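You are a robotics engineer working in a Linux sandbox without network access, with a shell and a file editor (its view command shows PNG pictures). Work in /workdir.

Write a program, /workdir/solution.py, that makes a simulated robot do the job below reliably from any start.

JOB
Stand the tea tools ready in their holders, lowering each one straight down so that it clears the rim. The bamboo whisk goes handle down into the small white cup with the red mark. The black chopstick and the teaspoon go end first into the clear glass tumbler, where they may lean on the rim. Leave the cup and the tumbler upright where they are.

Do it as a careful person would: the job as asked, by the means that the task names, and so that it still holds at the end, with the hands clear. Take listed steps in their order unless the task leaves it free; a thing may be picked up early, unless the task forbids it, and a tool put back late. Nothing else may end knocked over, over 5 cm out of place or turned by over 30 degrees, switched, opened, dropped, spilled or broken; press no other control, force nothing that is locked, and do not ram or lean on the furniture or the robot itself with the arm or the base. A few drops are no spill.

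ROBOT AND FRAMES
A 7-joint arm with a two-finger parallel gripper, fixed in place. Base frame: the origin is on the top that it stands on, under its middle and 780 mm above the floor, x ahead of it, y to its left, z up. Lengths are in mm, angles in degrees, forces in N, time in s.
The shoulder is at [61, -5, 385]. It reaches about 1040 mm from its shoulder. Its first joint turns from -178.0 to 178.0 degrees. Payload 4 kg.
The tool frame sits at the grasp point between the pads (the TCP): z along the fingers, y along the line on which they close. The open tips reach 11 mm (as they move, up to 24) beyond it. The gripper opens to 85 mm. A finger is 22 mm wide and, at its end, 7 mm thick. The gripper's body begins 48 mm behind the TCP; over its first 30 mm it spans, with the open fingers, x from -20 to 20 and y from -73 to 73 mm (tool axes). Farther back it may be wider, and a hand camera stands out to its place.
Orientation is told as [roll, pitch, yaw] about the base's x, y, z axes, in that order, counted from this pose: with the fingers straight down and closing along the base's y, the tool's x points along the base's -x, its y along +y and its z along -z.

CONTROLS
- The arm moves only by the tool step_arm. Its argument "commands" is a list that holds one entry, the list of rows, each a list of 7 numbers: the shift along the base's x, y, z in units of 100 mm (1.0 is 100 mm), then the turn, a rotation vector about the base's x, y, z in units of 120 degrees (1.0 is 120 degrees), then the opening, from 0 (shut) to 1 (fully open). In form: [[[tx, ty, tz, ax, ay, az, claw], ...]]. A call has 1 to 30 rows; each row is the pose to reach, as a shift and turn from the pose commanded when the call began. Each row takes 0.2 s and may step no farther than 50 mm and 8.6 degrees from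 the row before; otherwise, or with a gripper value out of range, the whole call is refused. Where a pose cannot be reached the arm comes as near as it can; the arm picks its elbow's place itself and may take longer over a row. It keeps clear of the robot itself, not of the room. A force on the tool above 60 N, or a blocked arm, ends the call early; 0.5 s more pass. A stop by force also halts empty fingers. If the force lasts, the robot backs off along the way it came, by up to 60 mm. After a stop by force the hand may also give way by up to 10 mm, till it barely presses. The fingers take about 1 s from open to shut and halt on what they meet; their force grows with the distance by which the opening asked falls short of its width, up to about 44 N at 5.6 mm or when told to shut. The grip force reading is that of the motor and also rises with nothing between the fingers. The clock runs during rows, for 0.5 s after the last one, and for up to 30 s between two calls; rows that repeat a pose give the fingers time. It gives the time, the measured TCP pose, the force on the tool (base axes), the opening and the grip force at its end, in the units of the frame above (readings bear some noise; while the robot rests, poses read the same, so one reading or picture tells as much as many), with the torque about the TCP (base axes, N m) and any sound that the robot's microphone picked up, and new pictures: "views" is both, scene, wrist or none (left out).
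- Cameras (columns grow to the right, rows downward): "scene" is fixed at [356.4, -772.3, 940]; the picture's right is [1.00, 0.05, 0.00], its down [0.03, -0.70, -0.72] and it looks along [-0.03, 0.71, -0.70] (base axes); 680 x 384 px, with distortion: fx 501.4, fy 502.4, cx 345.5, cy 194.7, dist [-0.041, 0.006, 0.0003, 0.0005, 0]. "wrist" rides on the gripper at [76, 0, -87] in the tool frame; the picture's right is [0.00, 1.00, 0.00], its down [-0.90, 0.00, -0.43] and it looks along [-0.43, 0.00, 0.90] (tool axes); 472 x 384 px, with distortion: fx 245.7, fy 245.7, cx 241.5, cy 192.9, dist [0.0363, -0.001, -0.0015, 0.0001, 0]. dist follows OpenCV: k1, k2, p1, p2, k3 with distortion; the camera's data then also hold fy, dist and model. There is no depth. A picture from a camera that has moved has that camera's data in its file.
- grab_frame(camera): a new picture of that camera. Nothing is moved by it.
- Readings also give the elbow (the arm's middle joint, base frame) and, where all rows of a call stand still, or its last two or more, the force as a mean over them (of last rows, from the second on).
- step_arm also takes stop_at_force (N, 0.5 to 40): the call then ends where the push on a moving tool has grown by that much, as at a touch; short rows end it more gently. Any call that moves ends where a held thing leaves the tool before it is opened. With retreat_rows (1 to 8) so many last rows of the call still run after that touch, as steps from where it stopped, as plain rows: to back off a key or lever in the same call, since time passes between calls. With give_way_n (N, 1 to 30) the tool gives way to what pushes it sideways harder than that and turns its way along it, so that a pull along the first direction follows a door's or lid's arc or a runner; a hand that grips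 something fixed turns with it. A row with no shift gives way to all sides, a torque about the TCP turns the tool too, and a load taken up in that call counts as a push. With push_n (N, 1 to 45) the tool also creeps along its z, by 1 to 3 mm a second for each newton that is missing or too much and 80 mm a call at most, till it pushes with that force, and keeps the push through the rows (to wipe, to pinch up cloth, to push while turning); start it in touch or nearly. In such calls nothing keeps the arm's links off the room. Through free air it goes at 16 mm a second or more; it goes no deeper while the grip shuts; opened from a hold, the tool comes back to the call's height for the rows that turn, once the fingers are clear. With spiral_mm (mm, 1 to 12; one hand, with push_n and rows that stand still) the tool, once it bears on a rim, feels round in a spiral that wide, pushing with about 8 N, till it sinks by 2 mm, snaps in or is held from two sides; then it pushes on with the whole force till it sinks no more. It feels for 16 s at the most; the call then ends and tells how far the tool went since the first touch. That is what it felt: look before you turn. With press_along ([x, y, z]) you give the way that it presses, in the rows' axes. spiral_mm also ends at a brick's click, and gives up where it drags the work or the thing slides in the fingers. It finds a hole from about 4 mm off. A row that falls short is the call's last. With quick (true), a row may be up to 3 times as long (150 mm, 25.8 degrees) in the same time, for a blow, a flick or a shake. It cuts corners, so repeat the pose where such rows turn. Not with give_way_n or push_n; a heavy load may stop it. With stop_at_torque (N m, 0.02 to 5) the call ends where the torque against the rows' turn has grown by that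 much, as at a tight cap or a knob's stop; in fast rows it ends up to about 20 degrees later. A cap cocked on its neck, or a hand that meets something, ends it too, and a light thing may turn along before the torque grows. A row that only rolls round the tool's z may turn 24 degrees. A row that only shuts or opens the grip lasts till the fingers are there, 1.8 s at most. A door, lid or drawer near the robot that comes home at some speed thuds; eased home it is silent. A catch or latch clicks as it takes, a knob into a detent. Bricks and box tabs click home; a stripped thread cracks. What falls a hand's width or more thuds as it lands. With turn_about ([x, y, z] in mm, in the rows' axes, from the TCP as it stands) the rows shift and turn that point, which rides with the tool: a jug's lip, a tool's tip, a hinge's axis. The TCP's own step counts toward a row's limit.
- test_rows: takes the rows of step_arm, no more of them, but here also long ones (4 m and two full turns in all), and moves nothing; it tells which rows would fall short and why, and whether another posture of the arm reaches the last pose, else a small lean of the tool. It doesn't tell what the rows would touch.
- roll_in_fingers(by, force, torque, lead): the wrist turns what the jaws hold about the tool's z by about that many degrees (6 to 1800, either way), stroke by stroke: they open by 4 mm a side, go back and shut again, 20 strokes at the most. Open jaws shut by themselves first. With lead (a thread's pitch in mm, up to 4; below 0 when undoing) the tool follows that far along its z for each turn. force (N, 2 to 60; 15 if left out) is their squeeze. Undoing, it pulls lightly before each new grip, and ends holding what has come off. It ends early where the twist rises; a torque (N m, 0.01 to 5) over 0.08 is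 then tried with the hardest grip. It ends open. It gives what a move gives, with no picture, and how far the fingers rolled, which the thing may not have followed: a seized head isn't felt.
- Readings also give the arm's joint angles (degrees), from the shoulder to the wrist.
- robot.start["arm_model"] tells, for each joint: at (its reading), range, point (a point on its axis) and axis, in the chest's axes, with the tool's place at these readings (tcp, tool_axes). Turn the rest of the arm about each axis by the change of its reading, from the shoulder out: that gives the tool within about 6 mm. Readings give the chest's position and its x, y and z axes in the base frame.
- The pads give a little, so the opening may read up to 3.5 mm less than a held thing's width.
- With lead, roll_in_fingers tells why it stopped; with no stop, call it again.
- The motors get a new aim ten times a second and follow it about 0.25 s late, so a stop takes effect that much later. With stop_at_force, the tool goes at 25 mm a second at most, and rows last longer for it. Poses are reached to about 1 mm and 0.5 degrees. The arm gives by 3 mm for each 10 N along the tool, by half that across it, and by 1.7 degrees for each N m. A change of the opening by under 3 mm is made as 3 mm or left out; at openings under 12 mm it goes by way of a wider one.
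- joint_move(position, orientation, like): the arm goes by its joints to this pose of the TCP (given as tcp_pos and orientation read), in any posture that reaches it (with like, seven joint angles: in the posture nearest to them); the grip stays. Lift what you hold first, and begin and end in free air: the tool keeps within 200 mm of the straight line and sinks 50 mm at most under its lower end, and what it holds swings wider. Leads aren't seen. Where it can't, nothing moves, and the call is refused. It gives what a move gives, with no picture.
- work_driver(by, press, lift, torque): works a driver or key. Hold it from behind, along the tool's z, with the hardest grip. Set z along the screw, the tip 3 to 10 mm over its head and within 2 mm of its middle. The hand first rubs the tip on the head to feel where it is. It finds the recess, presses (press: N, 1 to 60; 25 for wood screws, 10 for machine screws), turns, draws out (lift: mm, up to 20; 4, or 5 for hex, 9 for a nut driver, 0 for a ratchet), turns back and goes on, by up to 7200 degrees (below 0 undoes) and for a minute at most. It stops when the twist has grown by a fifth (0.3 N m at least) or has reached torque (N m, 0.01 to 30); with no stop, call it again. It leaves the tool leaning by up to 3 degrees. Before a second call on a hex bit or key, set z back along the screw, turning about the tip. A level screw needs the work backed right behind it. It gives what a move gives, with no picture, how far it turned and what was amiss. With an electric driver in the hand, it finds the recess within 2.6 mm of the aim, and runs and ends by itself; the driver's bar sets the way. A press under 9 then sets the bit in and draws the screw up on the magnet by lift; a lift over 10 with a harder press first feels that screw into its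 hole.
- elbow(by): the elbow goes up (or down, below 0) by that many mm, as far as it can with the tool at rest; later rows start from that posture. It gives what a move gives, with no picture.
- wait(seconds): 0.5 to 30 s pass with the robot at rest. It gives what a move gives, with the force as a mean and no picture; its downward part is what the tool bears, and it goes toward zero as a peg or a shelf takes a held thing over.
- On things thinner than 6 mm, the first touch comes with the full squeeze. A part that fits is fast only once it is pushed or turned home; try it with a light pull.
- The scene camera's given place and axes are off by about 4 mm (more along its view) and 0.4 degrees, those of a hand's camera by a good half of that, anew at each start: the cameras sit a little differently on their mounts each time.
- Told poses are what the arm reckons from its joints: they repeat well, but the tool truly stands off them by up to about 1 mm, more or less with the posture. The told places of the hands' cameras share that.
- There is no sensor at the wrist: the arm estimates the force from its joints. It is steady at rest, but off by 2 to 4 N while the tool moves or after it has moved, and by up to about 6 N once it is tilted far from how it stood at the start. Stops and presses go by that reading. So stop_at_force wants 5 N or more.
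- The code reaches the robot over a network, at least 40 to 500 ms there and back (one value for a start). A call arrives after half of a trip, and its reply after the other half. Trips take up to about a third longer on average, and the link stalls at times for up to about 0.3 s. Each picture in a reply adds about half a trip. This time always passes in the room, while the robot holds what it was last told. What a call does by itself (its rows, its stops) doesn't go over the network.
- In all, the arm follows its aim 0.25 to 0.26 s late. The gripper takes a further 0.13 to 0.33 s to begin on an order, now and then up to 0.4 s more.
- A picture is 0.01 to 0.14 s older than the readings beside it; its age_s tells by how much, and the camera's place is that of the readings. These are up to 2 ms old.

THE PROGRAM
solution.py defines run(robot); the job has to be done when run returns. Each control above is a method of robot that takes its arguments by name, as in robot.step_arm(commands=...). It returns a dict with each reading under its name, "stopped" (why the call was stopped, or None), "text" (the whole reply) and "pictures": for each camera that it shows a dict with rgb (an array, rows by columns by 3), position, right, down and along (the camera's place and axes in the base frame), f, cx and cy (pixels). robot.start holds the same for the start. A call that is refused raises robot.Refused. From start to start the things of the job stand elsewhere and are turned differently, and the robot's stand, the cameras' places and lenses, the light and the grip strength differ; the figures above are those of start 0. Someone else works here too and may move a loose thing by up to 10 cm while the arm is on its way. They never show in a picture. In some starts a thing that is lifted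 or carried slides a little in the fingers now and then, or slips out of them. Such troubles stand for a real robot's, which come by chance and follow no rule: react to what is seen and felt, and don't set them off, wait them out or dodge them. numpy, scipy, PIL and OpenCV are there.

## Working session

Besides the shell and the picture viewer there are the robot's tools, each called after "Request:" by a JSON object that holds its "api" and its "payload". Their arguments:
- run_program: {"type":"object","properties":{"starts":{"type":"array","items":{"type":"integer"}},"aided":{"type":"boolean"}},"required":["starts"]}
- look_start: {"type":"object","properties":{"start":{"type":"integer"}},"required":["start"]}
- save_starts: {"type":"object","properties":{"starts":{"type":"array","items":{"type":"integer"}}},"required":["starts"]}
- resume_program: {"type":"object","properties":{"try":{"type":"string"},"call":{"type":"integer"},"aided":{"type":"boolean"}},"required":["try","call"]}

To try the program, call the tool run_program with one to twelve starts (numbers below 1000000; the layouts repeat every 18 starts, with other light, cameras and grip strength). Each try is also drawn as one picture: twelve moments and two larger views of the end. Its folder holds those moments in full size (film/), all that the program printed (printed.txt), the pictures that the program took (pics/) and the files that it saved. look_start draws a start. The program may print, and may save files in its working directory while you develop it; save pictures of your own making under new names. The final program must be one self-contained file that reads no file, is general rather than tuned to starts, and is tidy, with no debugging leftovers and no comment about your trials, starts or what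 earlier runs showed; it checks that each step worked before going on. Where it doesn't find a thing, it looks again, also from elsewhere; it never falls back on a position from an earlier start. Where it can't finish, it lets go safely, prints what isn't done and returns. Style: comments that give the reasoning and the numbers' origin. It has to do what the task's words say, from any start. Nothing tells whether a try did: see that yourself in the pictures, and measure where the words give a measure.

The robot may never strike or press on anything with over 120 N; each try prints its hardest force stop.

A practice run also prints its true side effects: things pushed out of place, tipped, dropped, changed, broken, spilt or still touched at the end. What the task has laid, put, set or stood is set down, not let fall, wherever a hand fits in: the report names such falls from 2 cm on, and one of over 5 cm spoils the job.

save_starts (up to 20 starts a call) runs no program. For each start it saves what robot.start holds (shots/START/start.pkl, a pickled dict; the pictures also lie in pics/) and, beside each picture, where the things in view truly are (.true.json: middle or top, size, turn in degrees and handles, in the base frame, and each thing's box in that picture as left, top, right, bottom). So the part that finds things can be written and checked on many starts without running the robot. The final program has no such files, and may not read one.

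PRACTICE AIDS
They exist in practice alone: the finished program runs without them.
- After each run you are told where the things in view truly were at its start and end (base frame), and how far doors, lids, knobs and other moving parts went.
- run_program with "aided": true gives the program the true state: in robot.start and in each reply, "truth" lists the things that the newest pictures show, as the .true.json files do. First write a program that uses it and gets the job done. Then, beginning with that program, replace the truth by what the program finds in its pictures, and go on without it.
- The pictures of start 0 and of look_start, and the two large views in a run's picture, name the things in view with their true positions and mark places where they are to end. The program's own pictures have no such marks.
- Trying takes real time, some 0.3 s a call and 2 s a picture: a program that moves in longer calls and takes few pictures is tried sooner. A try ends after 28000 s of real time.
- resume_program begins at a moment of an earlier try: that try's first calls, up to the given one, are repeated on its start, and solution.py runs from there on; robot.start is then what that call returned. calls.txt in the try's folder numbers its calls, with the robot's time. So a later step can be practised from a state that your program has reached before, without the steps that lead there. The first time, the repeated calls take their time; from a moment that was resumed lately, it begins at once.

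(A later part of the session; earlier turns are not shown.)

View /workdir/dev/s0.png

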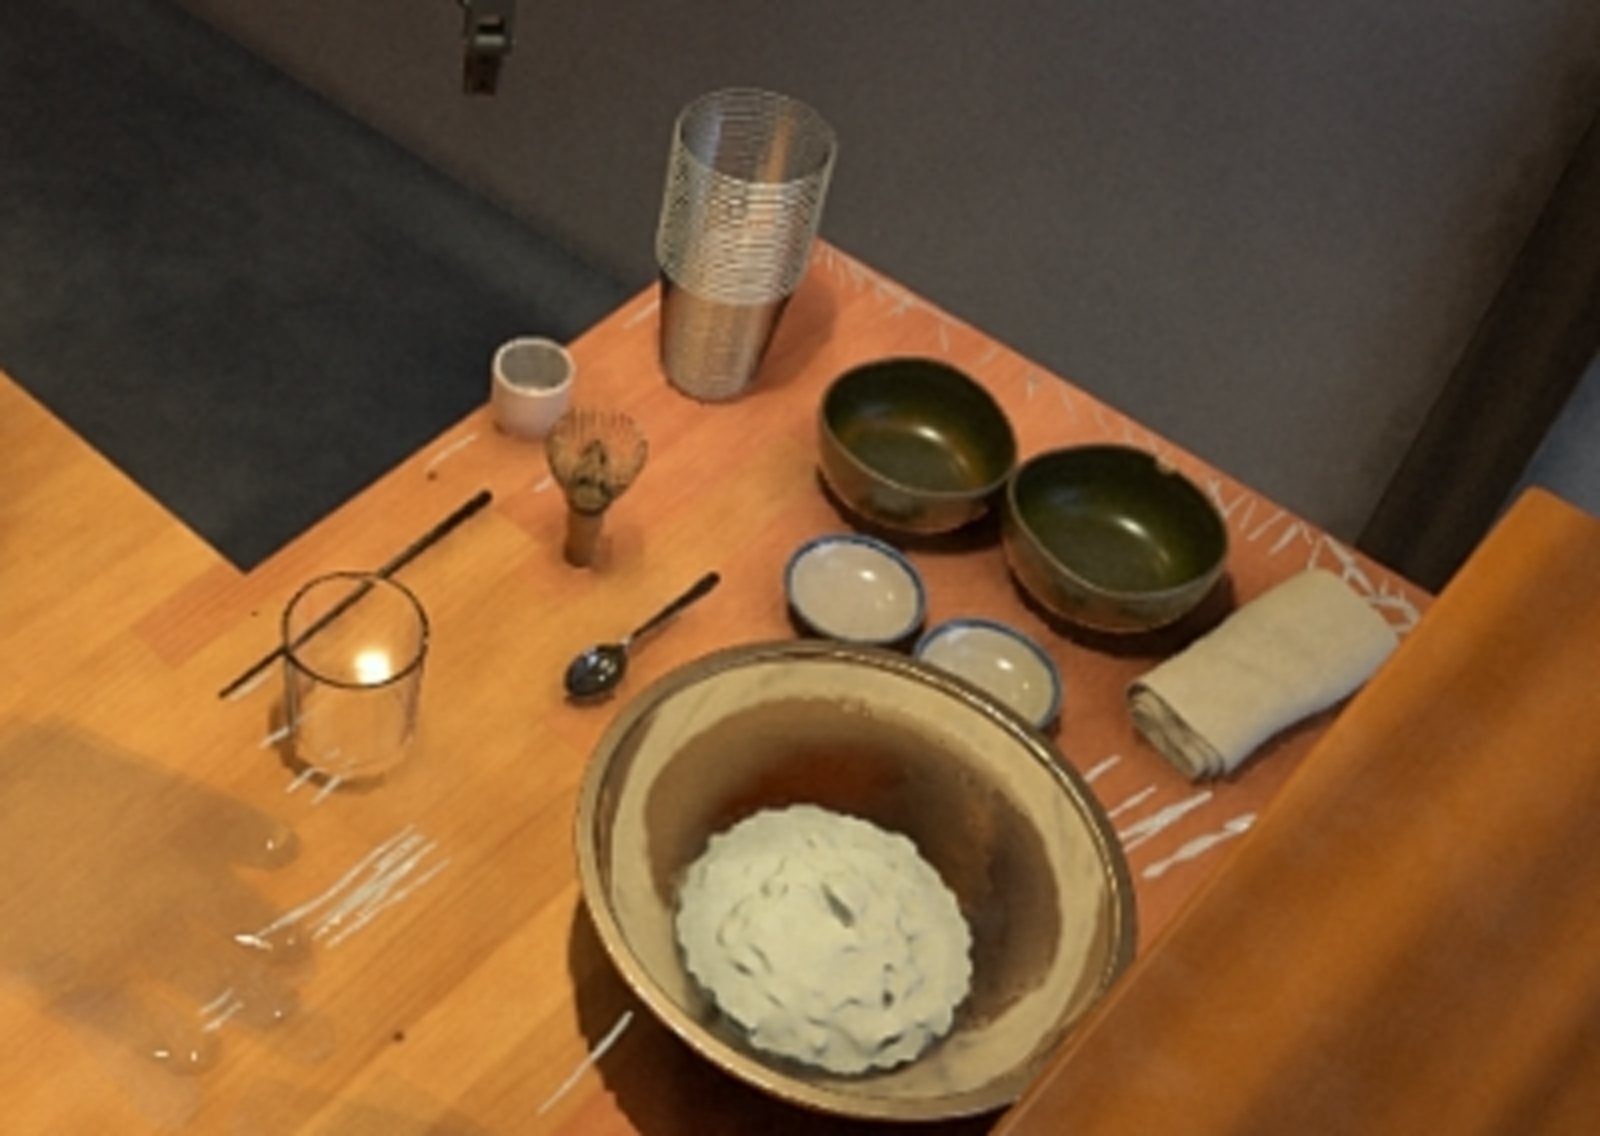

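View /workdir/dev/w0.png

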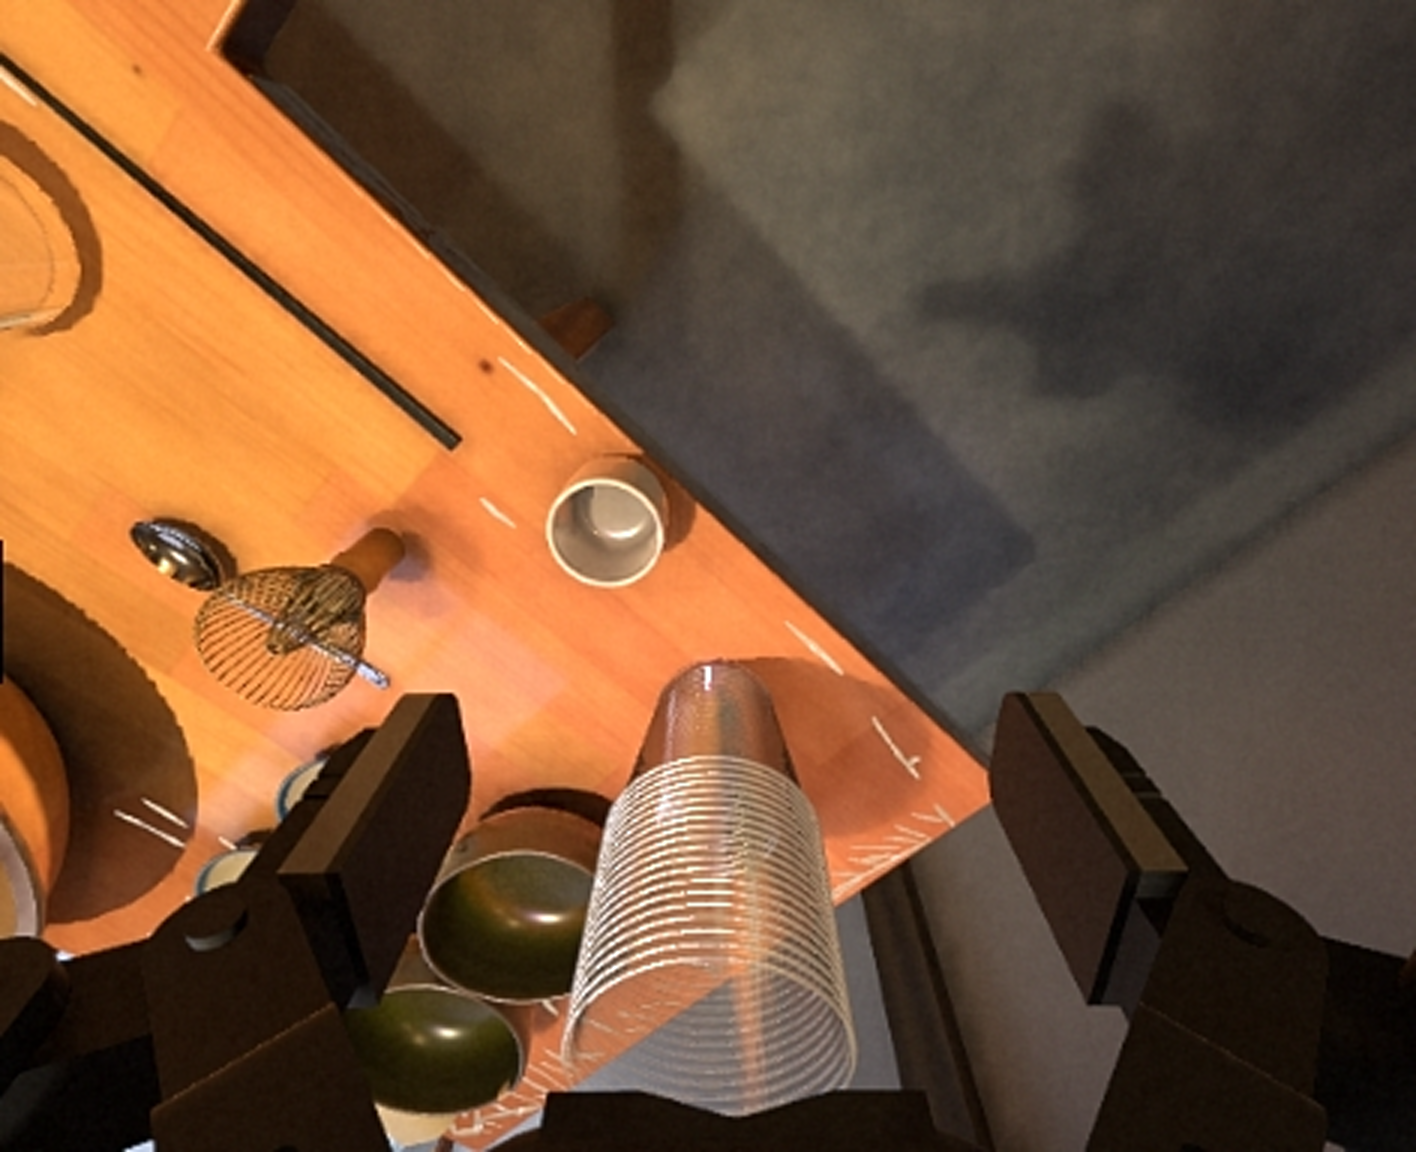

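View /workdir/dev/m0.png

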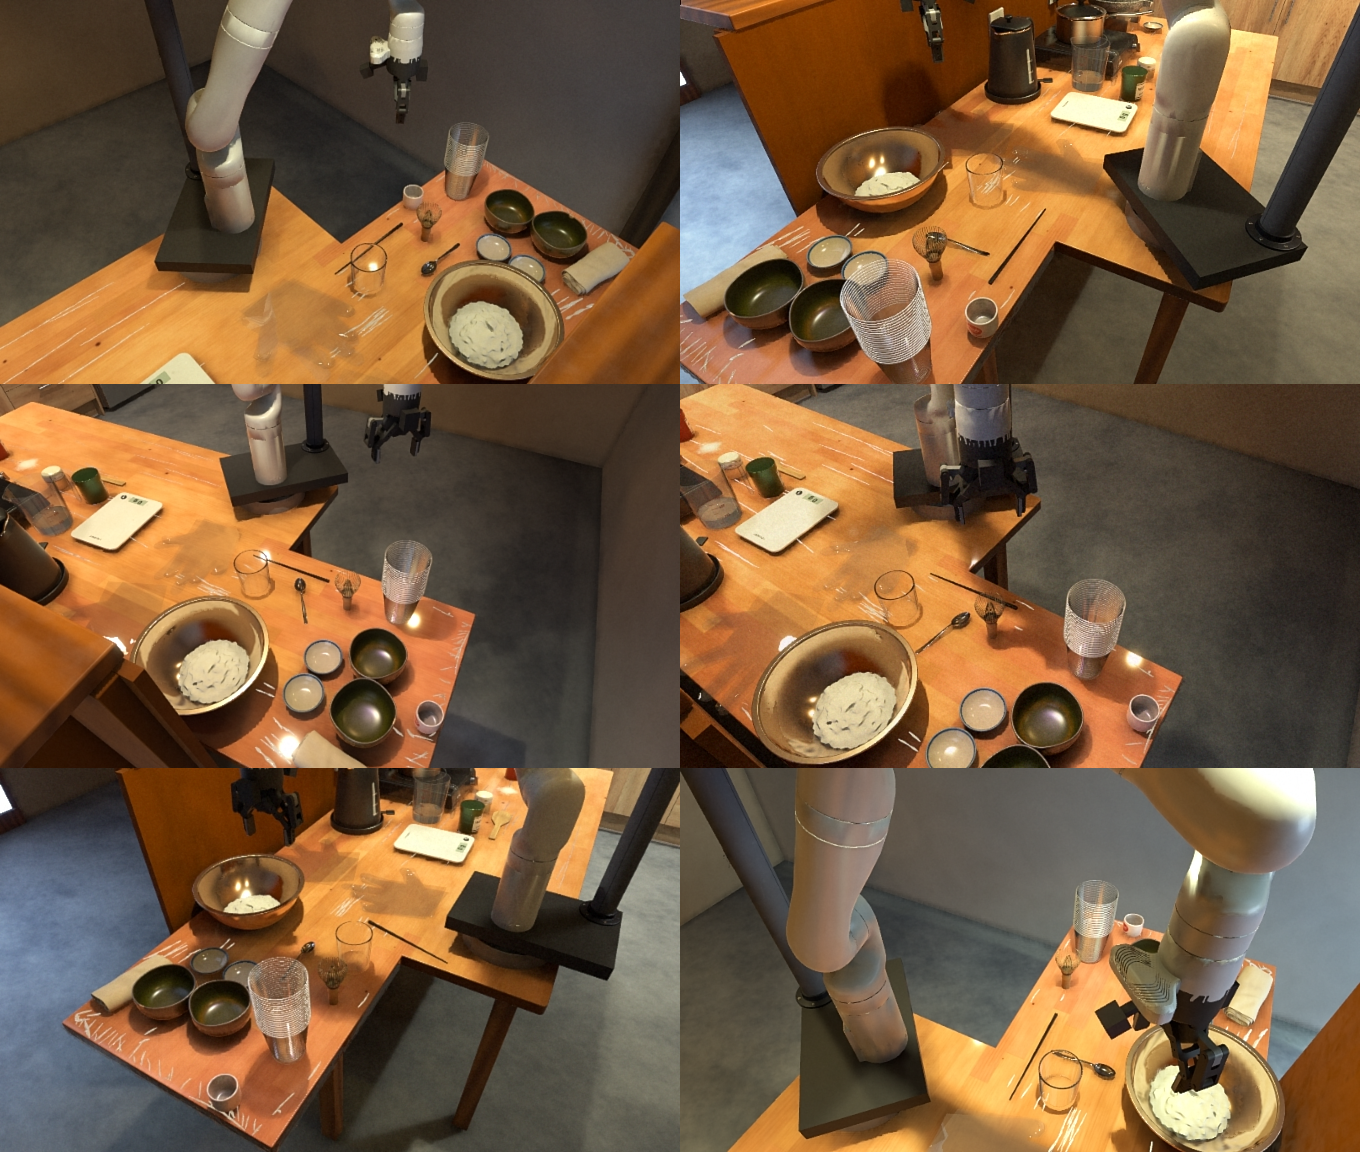

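View /workdir/dev/m1.png

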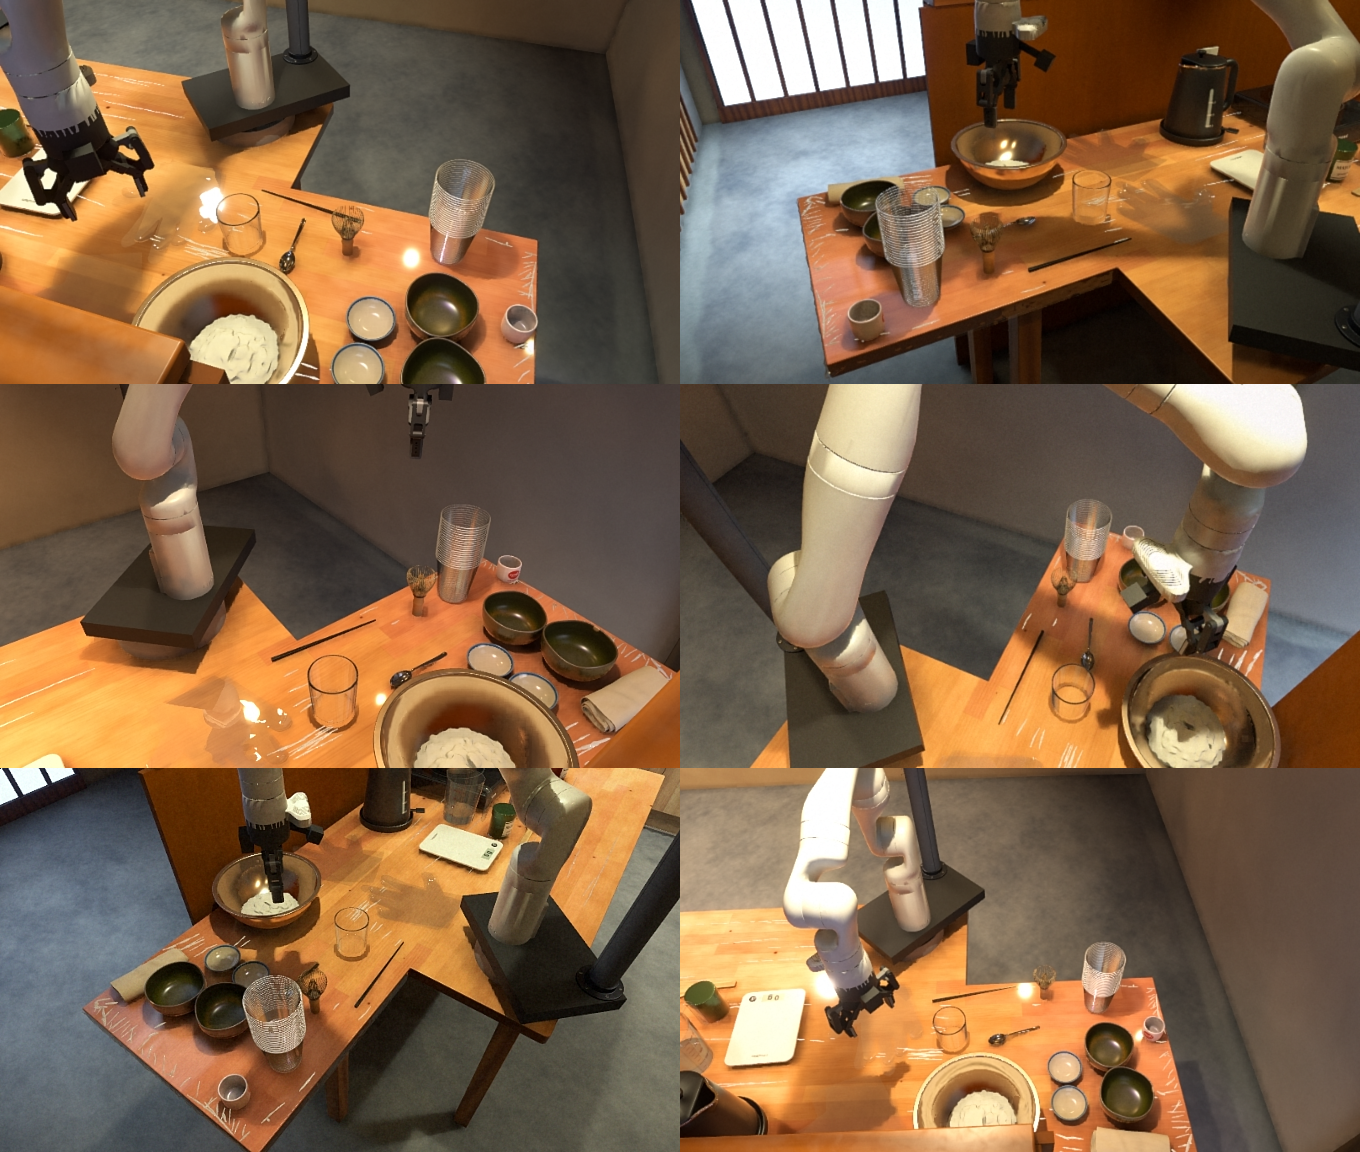

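View /workdir/dev/m2.png

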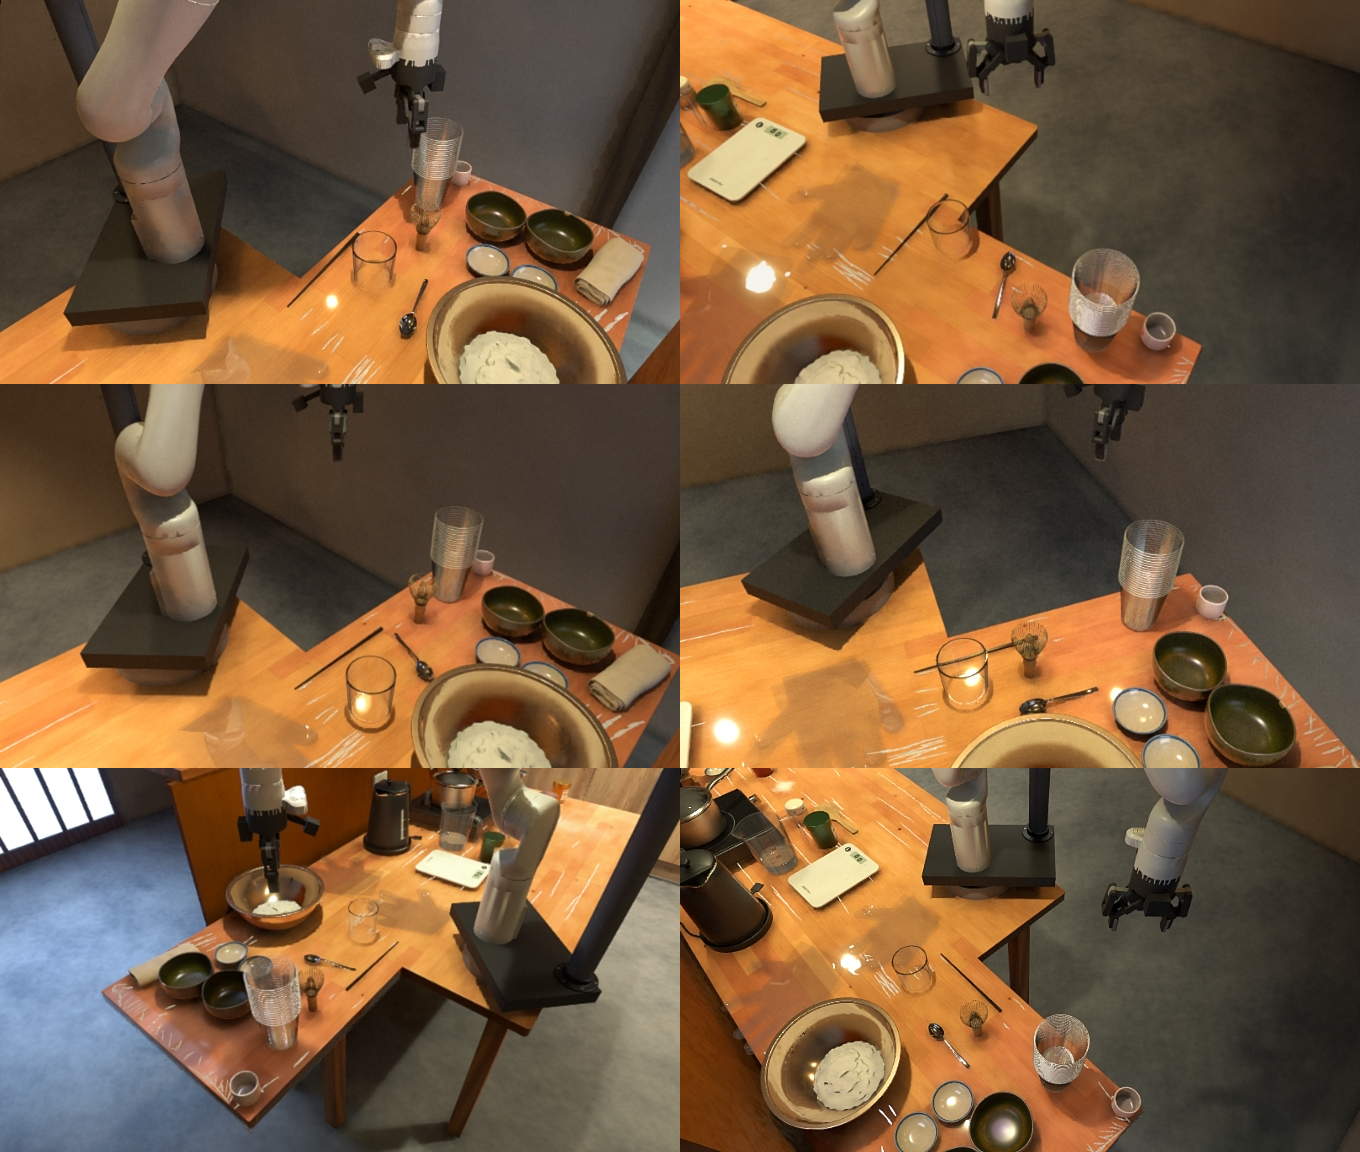

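```bash
cd /workdir && cat > dev/base.py <<'E'
import numpy as np, cv2, pickle
from scipy.spatial.transform import Rotation as Rot
R0=np.diag([-1.,1.,-1.])
def rot_of(r): return Rot.from_euler('xyz',r['orientation'],degrees=True).as_matrix()@R0
def rpy(R): return Rot.from_matrix(R@R0).as_euler('xyz',degrees=True)
def ori(r,p,y): return Rot.from_euler('xyz',[r,p,y],degrees=True).as_matrix()@R0
class Arm:
    def __init__(s,robot):
        s.robot=robot; s.r=robot.start; s.p=np.array(s.r['tcp_pos']); s.R=rot_of(s.r); s.g=min(1,s.r['opening']/85); s.log=[]
    def rows(s,p,R,g,step=45,turn=8,hold=0):
        d=np.array(p,float)-s.p; w=Rot.from_matrix(R@s.R.T).as_rotvec(degrees=True)
        n=int(max(1,np.ceil(np.linalg.norm(d)/step),np.ceil(np.linalg.norm(w)/turn)))
        rows=[[*(d*i/n/100),*(w*i/n/120),g] for i in range(1,n+1)]
        return [[float(x) for x in r] for r in rows+[rows[-1]]*hold]
    def go(s,p=None,R=None,g=None,views=None,step=45,turn=8,hold=0,tag='',**kw):
        p=s.p if p is None else np.array(p,float); R=s.R if R is None else R; g=s.g if g is None else g
        if views: kw['views']=views
        r=s.robot.step_arm(commands=[s.rows(p,R,g,step,turn,hold)],**kw)
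        s.r=r; s.g=g
        if r['stopped']: s.p=np.array(r['tcp_pos']); s.R=rot_of(r)
        else: s.p=p; s.R=R
        print(tag,'t',r['time'],'aim',np.round(p,1),np.round(rpy(R),1),'got',r['tcp_pos'],r['orientation'],'F',r['contact_force'],'open',r['opening'],r['gripper_force'],r['stopped'],r['joint angles'])
        s.log.append(dict(r,tag=tag))
        return r
    def save(s,name='log.pkl'): pickle.dump(s.log,open(name,'wb'))
def thing(r,name):
    for t in r['truth'] if isinstance(r['truth'],list) else r['truth']['things']:
        if t['name']==name: return t
E
cat dev/base.py > solution.py; cat >> solution.py <<'E'
def run(robot):
    a=Arm(robot)
    print(robot.start['truth'])
    r=a.go([436,100,330],ori(0,0,0),views='both',hold=1)
    print({k:v for k,v in r.items() if k not in('pictures',)})
    print(robot.test_rows(commands=[[[1,0,0,0,0,0,1],[6,0,0,0,0,0,1]]]))
    print(robot.test_rows(commands=[[[1,0,0,0,0,0,1]]]))
    a.go([436,-50,330],ori(0,20,0),g=0,views='both',hold=4)
    a.go([436,-100,200],ori(0,0,0),g=0.3,views='both',hold=4)
    a.go([436,-100,200],ori(0,0,90),g=0.3,views='both',hold=1)
    a.go([436,-100,200],ori(0,0,90),g=1,views='both',hold=4)
    a.go([510,42,170],ori(0,0,0),g=1,views='both',hold=1)
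    a.go([485,163,130],ori(0,0,0),g=1,views='both',hold=1)
    a.go([400,100,250],ori(0,0,0),g=1)
    r=robot.grab_frame(camera='wrist')
    print({k:v for k,v in r.items() if k not in('pictures','truth')})
    a.save()
E
```

```text
(no output)
```

Request:
{"api": "run_program", "payload": {"starts": [0], "aided": true}}

```text
start 0: the program ran to its end; ended at 20 s after 11 calls; force stops 0; side effects: none; picture: runs/002_start0/film.png
truly, at the start (base frame, mm): bamboo whisk middle [510.0, 42.0, 54.0], turned 111.0 degrees; sake cup top [485.0, 163.0, 5.0], turned 129.0 degrees; teaspoon middle [544.0, -21.0, 7.0], turned -135.0 degrees; chopstick middle [375.0, 7.0, 4.0], turned -135.0 degrees; plastic cup middle [609.0, 210.0, 146.0], turned -135.0 degrees; plastic cup middle [609.0, 210.0, 141.0], turned -135.0 degrees; plastic cup middle [609.0, 210.0, 136.0], turned -135.0 degrees; plastic cup middle [609.0, 210.0, 131.0], turned -135.0 degrees; plastic cup middle [609.0, 210.0, 126.0], turned -135.0 degrees; plastic cup middle [609.0, 210.0, 121.0], turned -135.0 degrees; plastic cup middle [609.0, 210.0, 116.0], turned -135.0 degrees; plastic cup middle [609.0, 210.0, 111.0], turned -135.0 degrees; plastic cup middle [609.0, 210.0, 106.0], turned -135.0 degrees; plastic cup middle [609.0, 210.0, 101.0], turned -135.0 degrees; plastic cup middle [609.0, 210.0, 96.0], turned -135.0 degrees; small cup middle [485.0, 163.0, 23.0], turned 129.0 degrees
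truly, at the end (base frame, mm): bamboo whisk middle [532.0, 75.0, 54.0], turned 178.0 degrees; sake cup top [485.0, 163.0, 5.0], turned 129.0 degrees; teaspoon middle [544.0, -21.0, 7.0], turned -135.0 degrees; chopstick middle [375.0, 7.0, 4.0], turned -135.0 degrees; small cup middle [485.0, 163.0, 23.0], turned 129.0 degrees; plastic cup middle [609.0, 210.0, 146.0], turned -135.0 degrees; plastic cup middle [609.0, 210.0, 141.0], turned -135.0 degrees; plastic cup middle [609.0, 210.0, 136.0], turned -135.0 degrees; plastic cup middle [609.0, 210.0, 131.0], turned -135.0 degrees; plastic cup middle [609.0, 210.0, 126.0], turned -135.0 degrees; plastic cup middle [609.0, 210.0, 121.0], turned -135.0 degrees; plastic cup middle [609.0, 210.0, 116.0], turned -135.0 degrees; plastic cup middle [609.0, 210.0, 111.0], turned -135.0 degrees; plastic cup middle [609.0, 210.0, 106.0], turned -135.0 degrees; plastic cup middle [609.0, 210.0, 101.0], turned -135.0 degrees; tumbler middle [370.0, -93.0, 46.0], turned -149.0 degrees
09.0, 210.0, 131.0], 'size': [98.0, 98.0, 105.0], 'yaw': -135.0, 'tilt': 0, 'foot_top_z': [78.0, 183.0]}, {'name': 'plastic cup', 'centre': [609.0, 210.0, 126.0], 'size': [98.0, 98.0, 105.0], 'yaw': -135.0, 'tilt': 0, 'foot_top_z': [73.0, 178.0]}, {'name': 'plastic cup', 'centre': [609.0, 210.0, 121.0], 'size': [98.0, 98.0, 105.0], 'yaw': -135.0, 'tilt': 0, 'foot_top_z': [68.0, 174.0]}, {'name': 'plastic cup', 'centre': [609.0, 210.0, 116.0], 'size': [98.0, 98.0, 105.0], 'yaw': -135.0, 'tilt': 0, 'foot_top_z': [64.0, 169.0]}, {'name': 'plastic cup', 'centre': [609.0, 210.0, 111.0], 'size': [98.0, 98.0, 105.0], 'yaw': -135.0, 'tilt': 0, 'foot_top_z': [59.0, 164.0]}, {'name': 'plastic cup', 'centre': [609.0, 210.0, 106.0], 'size': [98.0, 98.0, 105.0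], 'yaw': -135.0, 'tilt': 0, 'foot_top_z': [54.0, 159.0]}, {'name': 'small cup', 'centre': [485.0, 163.0, 23.0], 'size': [52.0, 51.0, 45.0], 'yaw': 129.0, 'tilt': 0, 'foot_top_z': [0.0, 45.0]}, {'name': 'plastic cup', 'centre': [609.0, 210.0, 101.0], 'size': [98.0, 98.0, 105.0], 'yaw': -135.0, 'tilt': 0, 'foot_top_z': [49.0, 154.0]}, {'name': 'plastic cup', 'centre': [609.0, 210.0, 96.0], 'size': [98.0, 98.0, 105.0], 'yaw': -135.0, 'tilt': 0, 'foot_top_z': [44.0, 149.0]}], 'pictures': {}}
 t 4.4 aim [436. -50. 330.] [ 0. 20.  0.] got [436.1, -49.9, 330.2] [0.1, 19.8, -0.1] F [0.8, 0.2, 0.7] open 0.0 35.3 None [-23.7, 31.2, -27.9, 86.2, 12.9, 86.0, 173.4]
 t 6.8 aim [ 436. -100.  200.] [0. 0. 0.] got [436.1, -100.0, 200.6] [0.0, -0.1, 0.2] F [1.0, 0.1, 0.3] open 25.9 0.1 None [-47.7, 37.1, -47.7, 113.2, 38.0, 46.5, 158.5]
 t 10.0 aim [ 436. -100.  200.] [ 0.  0. 90.] got [435.8, -99.3, 200.7] [-0.1, -0.1, 56.6] F [1.1, -0.7, -0.3] open 25.9 0.0 None [-52.4, 94.3, -118.2, 113.1, 82.6, 117.5, 175.3]
 t 12.9 aim [ 436. -100.  200.] [ 0.  0. 90.] got [435.8, -99.1, 200.7] [-0.1, 0.0, 56.6] F [1.2, -0.6, -0.2] open 84.8 0.1 None [-52.4, 94.2, -118.1, 113.1, 82.5, 117.5, 175.2]
 t 16.4 aim [510.  42. 170.] [0. 0. 0.] got [510.1, 42.5, 170.2] [-0.1, 0.2, -33.3] F [-0.3, -0.9, 0.3] open 84.8 0.0 None [-35.3, 78.1, -91.8, 101.9, 77.8, 89.3, 80.1]
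 t 18.2 aim [485. 163. 130.] [0. 0. 0.] got [484.7, 163.8, 130.5] [-0.1, 0.2, -33.2] F [0.6, 0.1, 0.7] open 84.8 0.1 None [-19.3, 81.2, -87.8, 102.5, 81.6, 86.0, 64.0]
 t 19.9 aim [400. 100. 250.] [0. 0. 0.] got [399.5, 100.2, 250.6] [0.1, 0.0, -33.3] F [0.5, 1.1, 0.1] open 84.8 0.1 None [-31.5, 68.4, -102.8, 115.5, 65.1, 91.4, 59.9]
{'stopped': None, 'text': 'taken', 'taken': ''}
```

View /workdir/runs/002_start0/film.png

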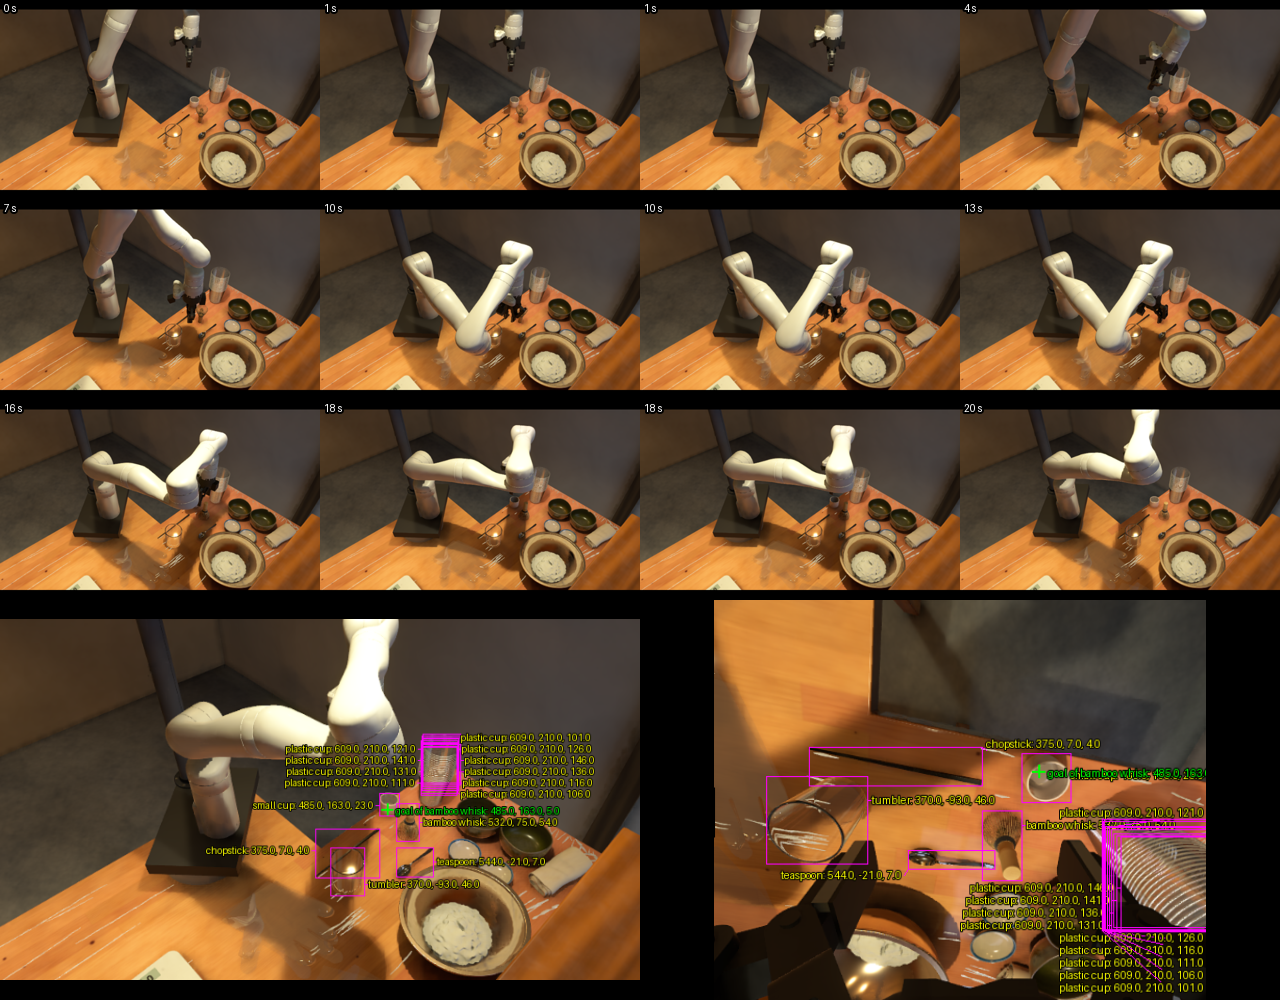

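```bash
cd /workdir/runs/002_start0 && ls -R . | head -60; cat calls.txt; python3 - <<'E'
import re
t=open('printed.txt').read()
t=re.sub(r"\{'name': 'plastic cup'[^}]*\},? ?","",t)
for l in t.split('\n')[1:5]: print(re.sub(r"'truth'.*","",l)[:1800]);print()
E
```

```text
.:
calls.txt
film
film.png
log.pkl
pics
printed.txt
solution.py

./film:
00_0s.png
01_1s.png
02_1s.png
03_4s.png
04_7s.png
05_10s.png
06_10s.png
07_13s.png
08_16s.png
09_18s.png
10_18s.png
11_20s.png

./pics:
000_scene.json
000_scene.png
000_wrist.json
000_wrist.png
001_scene.json
001_scene.png
001_wrist.json
001_wrist.png
004_scene.json
004_scene.png
004_wrist.json
004_wrist.png
005_scene.json
005_scene.png
005_wrist.json
005_wrist.png
006_scene.json
006_scene.png
006_wrist.json
006_wrist.png
007_scene.json
007_scene.png
007_wrist.json
007_wrist.png
008_scene.json
008_scene.png
008_wrist.json
008_wrist.png
009_scene.json
009_scene.png
009_wrist.json
009_wrist.png
011_wrist.json
011_wrist.png
1 1.4 s step_arm
2 1.8 s test_rows
3 2.0 s test_rows
4 4.4 s step_arm
5 6.8 s step_arm
6 10.0 s step_arm
7 12.9 s step_arm
8 16.4 s step_arm
9 18.2 s step_arm
10 19.9 s step_arm
11 20.1 s grab_frame
 t 1.4 aim [436. 100. 330.] [0. 0. 0.] got [435.5, 99.7, 329.7] [0.1, 0.0, 0.0] F [0.9, -0.1, 0.0] open 85.2 0.1 None [-6.8, 17.9, -27.8, 102.4, 9.3, 61.9, 155.8]

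{'stopped': None, 'text': "time: 1.4\ntcp_pos: [435.5, 99.7, 329.7]\norientation: [0.1, 0.0, 0.0]\ncontact_force: [0.9, -0.1, 0.0]\ntorque: [0.04, 0.09, 0.04]\nopening: 85.2\ngripper_force: 0.1\njoint angles: [-6.8, 17.9, -27.8, 102.4, 9.3, 61.9, 155.8]\nelbow: [185.0, -21.0, 786.2]\njoints allow a turn about the tool's z of: [360.0, -80.0]\nchest position: [0.2, 0.1, 384.7]\nchest axes: [[1.0, -0.0001, 0.0], [0.0001, 1.0, 0.0], [0.0, 0.0, 1.0]]", 'time': 1.4, 'tcp_pos': [435.5, 99.7, 329.7], 'orientation': [0.1, 0.0, 0.0], 'contact_force': [0.9, -0.1, 0.0], 'torque': [0.04, 0.09, 0.04], 'opening': 85.2, 'gripper_force': 0.1, 'joint angles': [-6.8, 17.9, -27.8, 102.4, 9.3, 61.9, 155.8], 'elbow': [185.0, -21.0, 786.2], "joints allow a turn about the tool's z of": [360.0, -80.0], 'chest position': [0.2, 0.1, 384.7], 'chest axes': [[1.0, -0.0001, 0.0], [0.0001, 1.0, 0.0], [0.0, 0.0, 1.0]], 

{'stopped': None, 'text': 'would fall short: row 2 (row 2: joint 4 at its end (1 is at the shoulder); short by 293.0 mm and 0.0 degrees; no clear posture reaches the last pose from here)', 'would fall short': 'row 2 (row 2: joint 4 at its end (1 is at the shoulder); short by 293.0 mm and 0.0 degrees; no clear posture reaches the last pose from here)', 

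{'stopped': None, 'text': 'every row is in reach', 'every row is in reach': '', 
```

```bash
cd /workdir && cat > dev/mont.py <<'E'
import sys,cv2,numpy as np
def mont(ims,cols,out,scale=1):
    ims=[cv2.resize(i,None,fx=scale,fy=scale,interpolation=cv2.INTER_CUBIC if scale>1 else cv2.INTER_AREA) for i in ims]
    ims=[i if i.ndim==3 else cv2.cvtColor(i,cv2.COLOR_GRAY2BGR) for i in ims]
    h=max(i.shape[0] for i in ims);w=max(i.shape[1] for i in ims)
    rows=(len(ims)+cols-1)//cols
    M=np.zeros((rows*h,cols*w,3),np.uint8)
    for k,i in enumerate(ims): M[k//cols*h:k//cols*h+i.shape[0],k%cols*w:k%cols*w+i.shape[1]]=i
    cv2.imwrite(out,M)
if __name__=='__main__':
    ims=[]
    for f in sys.argv[3:]:
        i=cv2.imread(f); cv2.putText(i,f.split('/')[-1][:-4],(3,12),0,.4,(0,255,0)); ims.append(i)
    mont(ims,int(sys.argv[1]),'/workdir/dev/v.png',float(sys.argv[2]))
E
python3 dev/mont.py 3 1 runs/002_start0/pics/*wrist.png
```

```text
(no output)
```

View /workdir/dev/v.png

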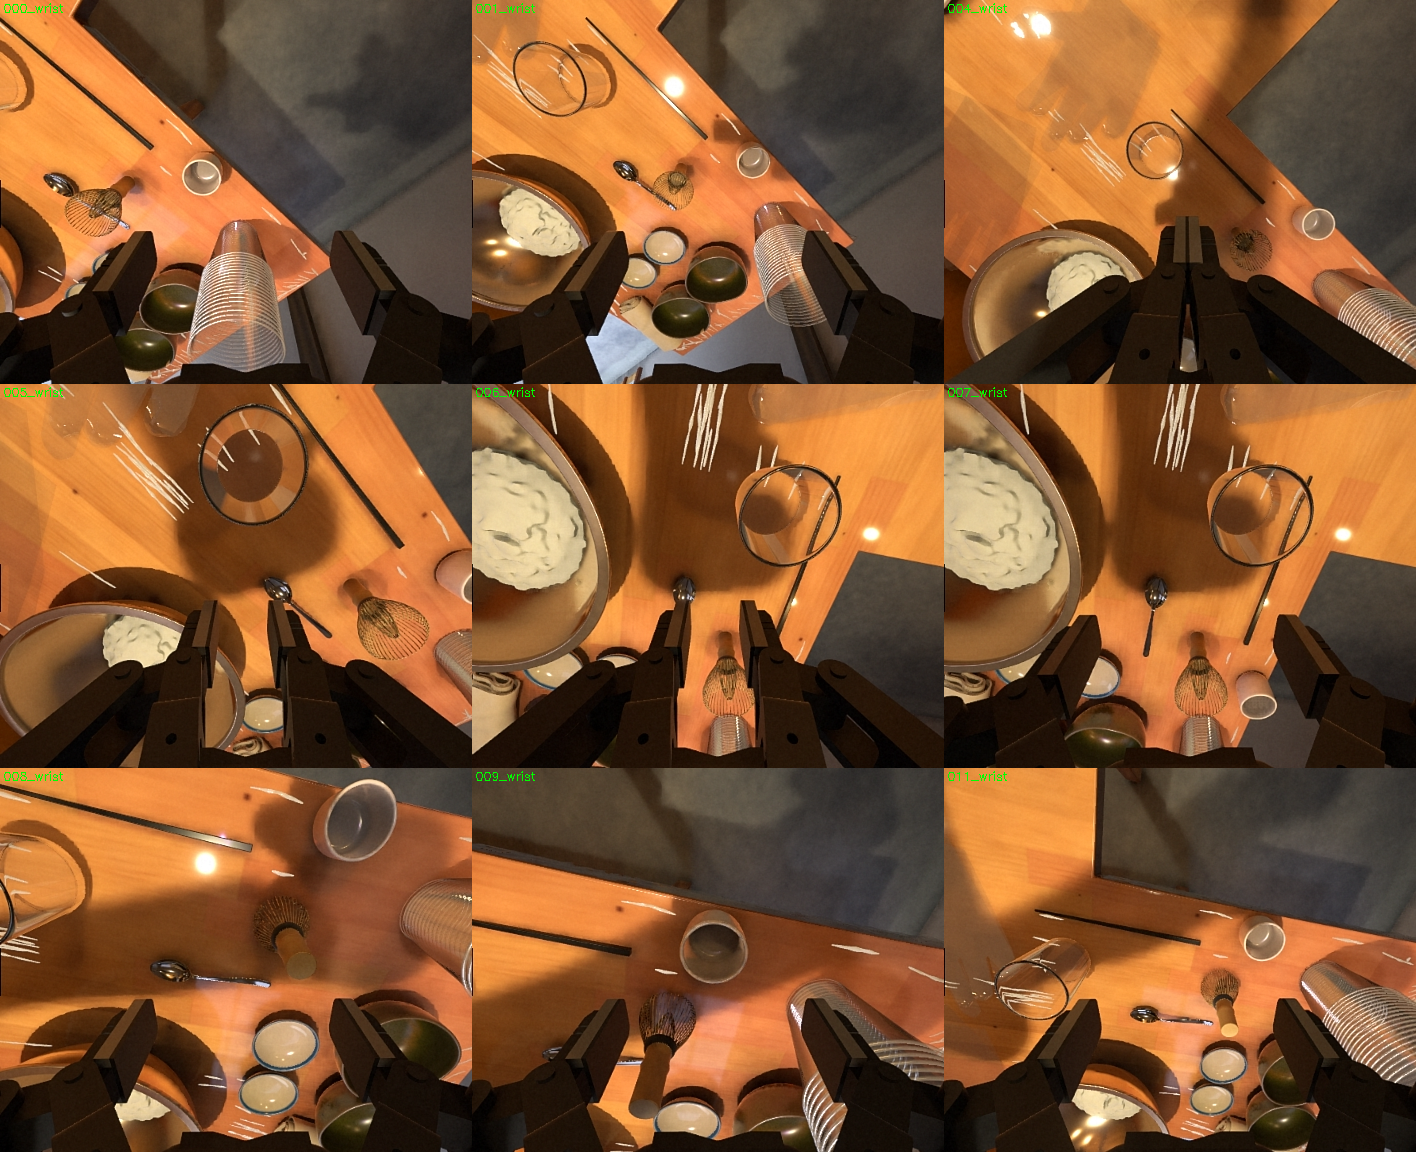

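```bash
cd /workdir && python3 - <<'E'
import pickle
L=pickle.load(open('runs/002_start0/log.pkl','rb'))
for r in L:
    print(r['time'],r['tcp_pos'],r['elbow'],[t for t in r['truth'] if 'whisk' in t['name']],[k for k in r if k not in L[0]])
print(L[3]['text'])
print(L[5]['text'])
names={}
for r in L:
    for t in r['truth']: names[t['name']]=t
for t in names.values(): print(t)
E
python3 dev/mont.py 2 1.7 runs/002_start0/pics/00[5789]_wrist.png
```

```text
1.4 [435.5, 99.7, 329.7] [185.0, -21.0, 786.2] [{'name': 'bamboo whisk', 'centre': [510.0, 42.0, 54.0], 'size': [58.0, 58.0, 108.0], 'yaw': 111.0, 'tilt': 0, 'foot_top_z': [0.0, 108.0]}] []
4.4 [436.1, -49.9, 330.2] [255.1, -92.0, 745.9] [{'name': 'bamboo whisk', 'centre': [510.0, 42.0, 54.0], 'size': [58.0, 58.0, 108.0], 'yaw': 111.0, 'tilt': 0, 'foot_top_z': [0.0, 108.0]}] ['mean force']
6.8 [436.1, -100.0, 200.6] [223.1, -189.8, 723.0] [{'name': 'bamboo whisk', 'centre': [510.0, 42.0, 54.0], 'size': [58.0, 58.0, 108.0], 'yaw': 111.0, 'tilt': 0, 'foot_top_z': [0.0, 108.0]}] ['mean force']
10.0 [435.8, -99.3, 200.7] [304.1, -342.0, 359.1] [{'name': 'bamboo whisk', 'centre': [510.0, 42.0, 54.0], 'size': [58.0, 58.0, 108.0], 'yaw': 111.0, 'tilt': 0, 'foot_top_z': [0.0, 108.0]}] ['out of reach, approached as far as the arm can']
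12.9 [435.8, -99.1, 200.7] [305.2, -342.0, 360.0] [{'name': 'bamboo whisk', 'centre': [510.0, 42.0, 54.0], 'size': [58.0, 58.0, 108.0], 'yaw': 111.0, 'tilt': 0, 'foot_top_z': [0.0, 108.0]}] ['mean force']
16.4 [510.1, 42.5, 170.2] [387.8, -247.1, 477.9] [{'name': 'bamboo whisk', 'centre': [532.0, 75.0, 54.0], 'size': [58.0, 58.0, 108.0], 'yaw': 178.0, 'tilt': 180, 'foot_top_z': [0.0, 108.0]}] []
18.2 [484.7, 163.8, 130.5] [448.0, -148.0, 456.0] [{'name': 'bamboo whisk', 'centre': [532.0, 75.0, 54.0], 'size': [58.0, 58.0, 108.0], 'yaw': 178.0, 'tilt': 180, 'foot_top_z': [0.0, 108.0]}] []
19.9 [399.5, 100.2, 250.6] [385.0, -213.9, 546.0] [{'name': 'bamboo whisk', 'centre': [532.0, 75.0, 54.0], 'size': [58.0, 58.0, 108.0], 'yaw': 178.0, 'tilt': 180, 'foot_top_z': [0.0, 108.0]}] []
time: 10.0
tcp_pos: [435.8, -99.3, 200.7]
orientation: [-0.1, -0.1, 56.6]
contact_force: [1.1, -0.7, -0.3]
torque: [0.13, 0.21, -0.08]
opening: 25.9
gripper_force: 0.0
joint angles: [-52.4, 94.3, -118.2, 113.1, 82.6, 117.5, 175.3]
elbow: [304.1, -342.0, 359.1]
out of reach, approached as far as the arm can: row 8 (row 8: joint 6, 7 at its end (1 is at the shoulder); short by 1.0 mm and 3.0 degrees)
joints allow a turn about the tool's z of: [360.0, 0.0]
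chest position: [0.2, 0.1, 384.7]
chest axes: [[1.0, 0.0, 0.0], [0.0, 1.0, 0.0], [0.0, 0.0, 1.0]]
time: 16.4
tcp_pos: [510.1, 42.5, 170.2]
orientation: [-0.1, 0.2, -33.3]
contact_force: [-0.3, -0.9, 0.3]
torque: [0.3, -0.1, 0.05]
opening: 84.8
gripper_force: 0.0
joint angles: [-35.3, 78.1, -91.8, 101.9, 77.8, 89.3, 80.1]
elbow: [387.8, -247.1, 477.9]
joints allow a turn about the tool's z of: [360.0, -90.0]
chest position: [0.2, 0.1, 384.7]
chest axes: [[1.0, 0.0, 0.0], [0.0, 1.0, 0.0], [0.0, 0.0, 1.0]]
{'name': 'bamboo whisk', 'centre': [532.0, 75.0, 54.0], 'size': [58.0, 58.0, 108.0], 'yaw': 178.0, 'tilt': 180, 'foot_top_z': [0.0, 108.0]}
{'name': 'sake cup', 'top': [485.0, 163.0, 5.0], 'size': [32.0, 32.0], 'yaw': 129.0}
{'name': 'teaspoon', 'centre': [544.0, -21.0, 7.0], 'size': [140.0, 29.0, 14.0], 'yaw': -135.0, 'tilt': 0, 'foot_top_z': [0.0, 14.0], 'handles': [[558.0, -7.0, 7.0]]}
{'name': 'chopstick', 'centre': [375.0, 7.0, 4.0], 'size': [230.0, 7.0, 7.0], 'yaw': -135.0, 'tilt': 0, 'foot_top_z': [0.0, 7.0]}
{'name': 'plastic cup', 'centre': [609.0, 210.0, 101.0], 'size': [98.0, 98.0, 105.0], 'yaw': -135.0, 'tilt': 0, 'foot_top_z': [49.0, 154.0]}
{'name': 'small cup', 'centre': [485.0, 163.0, 23.0], 'size': [52.0, 51.0, 45.0], 'yaw': 129.0, 'tilt': 0, 'foot_top_z': [0.0, 45.0]}
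{'name': 'tumbler', 'centre': [370.0, -93.0, 46.0], 'size': [80.0, 78.0, 92.0], 'yaw': -149.0, 'tilt': 0, 'foot_top_z': [0.0, 92.0]}
{'name': 'steel mixing bowl', 'centre': [613.0, -231.0, 49.0], 'size': [270.0, 270.0, 98.0], 'yaw': -135.0, 'tilt': 0, 'foot_top_z': [0.0, 98.0]}
{'name': 'plastic glove', 'centre': [230.0, -217.0, 0.0], 'corners': [[365.0, -288.0, 0.0], [176.0, -90.0, 0.0], [84.0, -204.0, 0.0], [162.0, -331.0, 1.0]], 'top_z': 1.0, 'own_corners': [[176.0, -90.0, 0.0], [84.0, -204.0, 0.0], [162.0, -331.0, 1.0], [365.0, -288.0, 0.0]], 'lies_open': 1.0}
{'name': 'small dish', 'centre': [734.0, -61.0, 12.0], 'size': [84.0, 82.0, 25.0], 'yaw': -135.0, 'tilt': 0, 'foot_top_z': [0.0, 25.0]}
```

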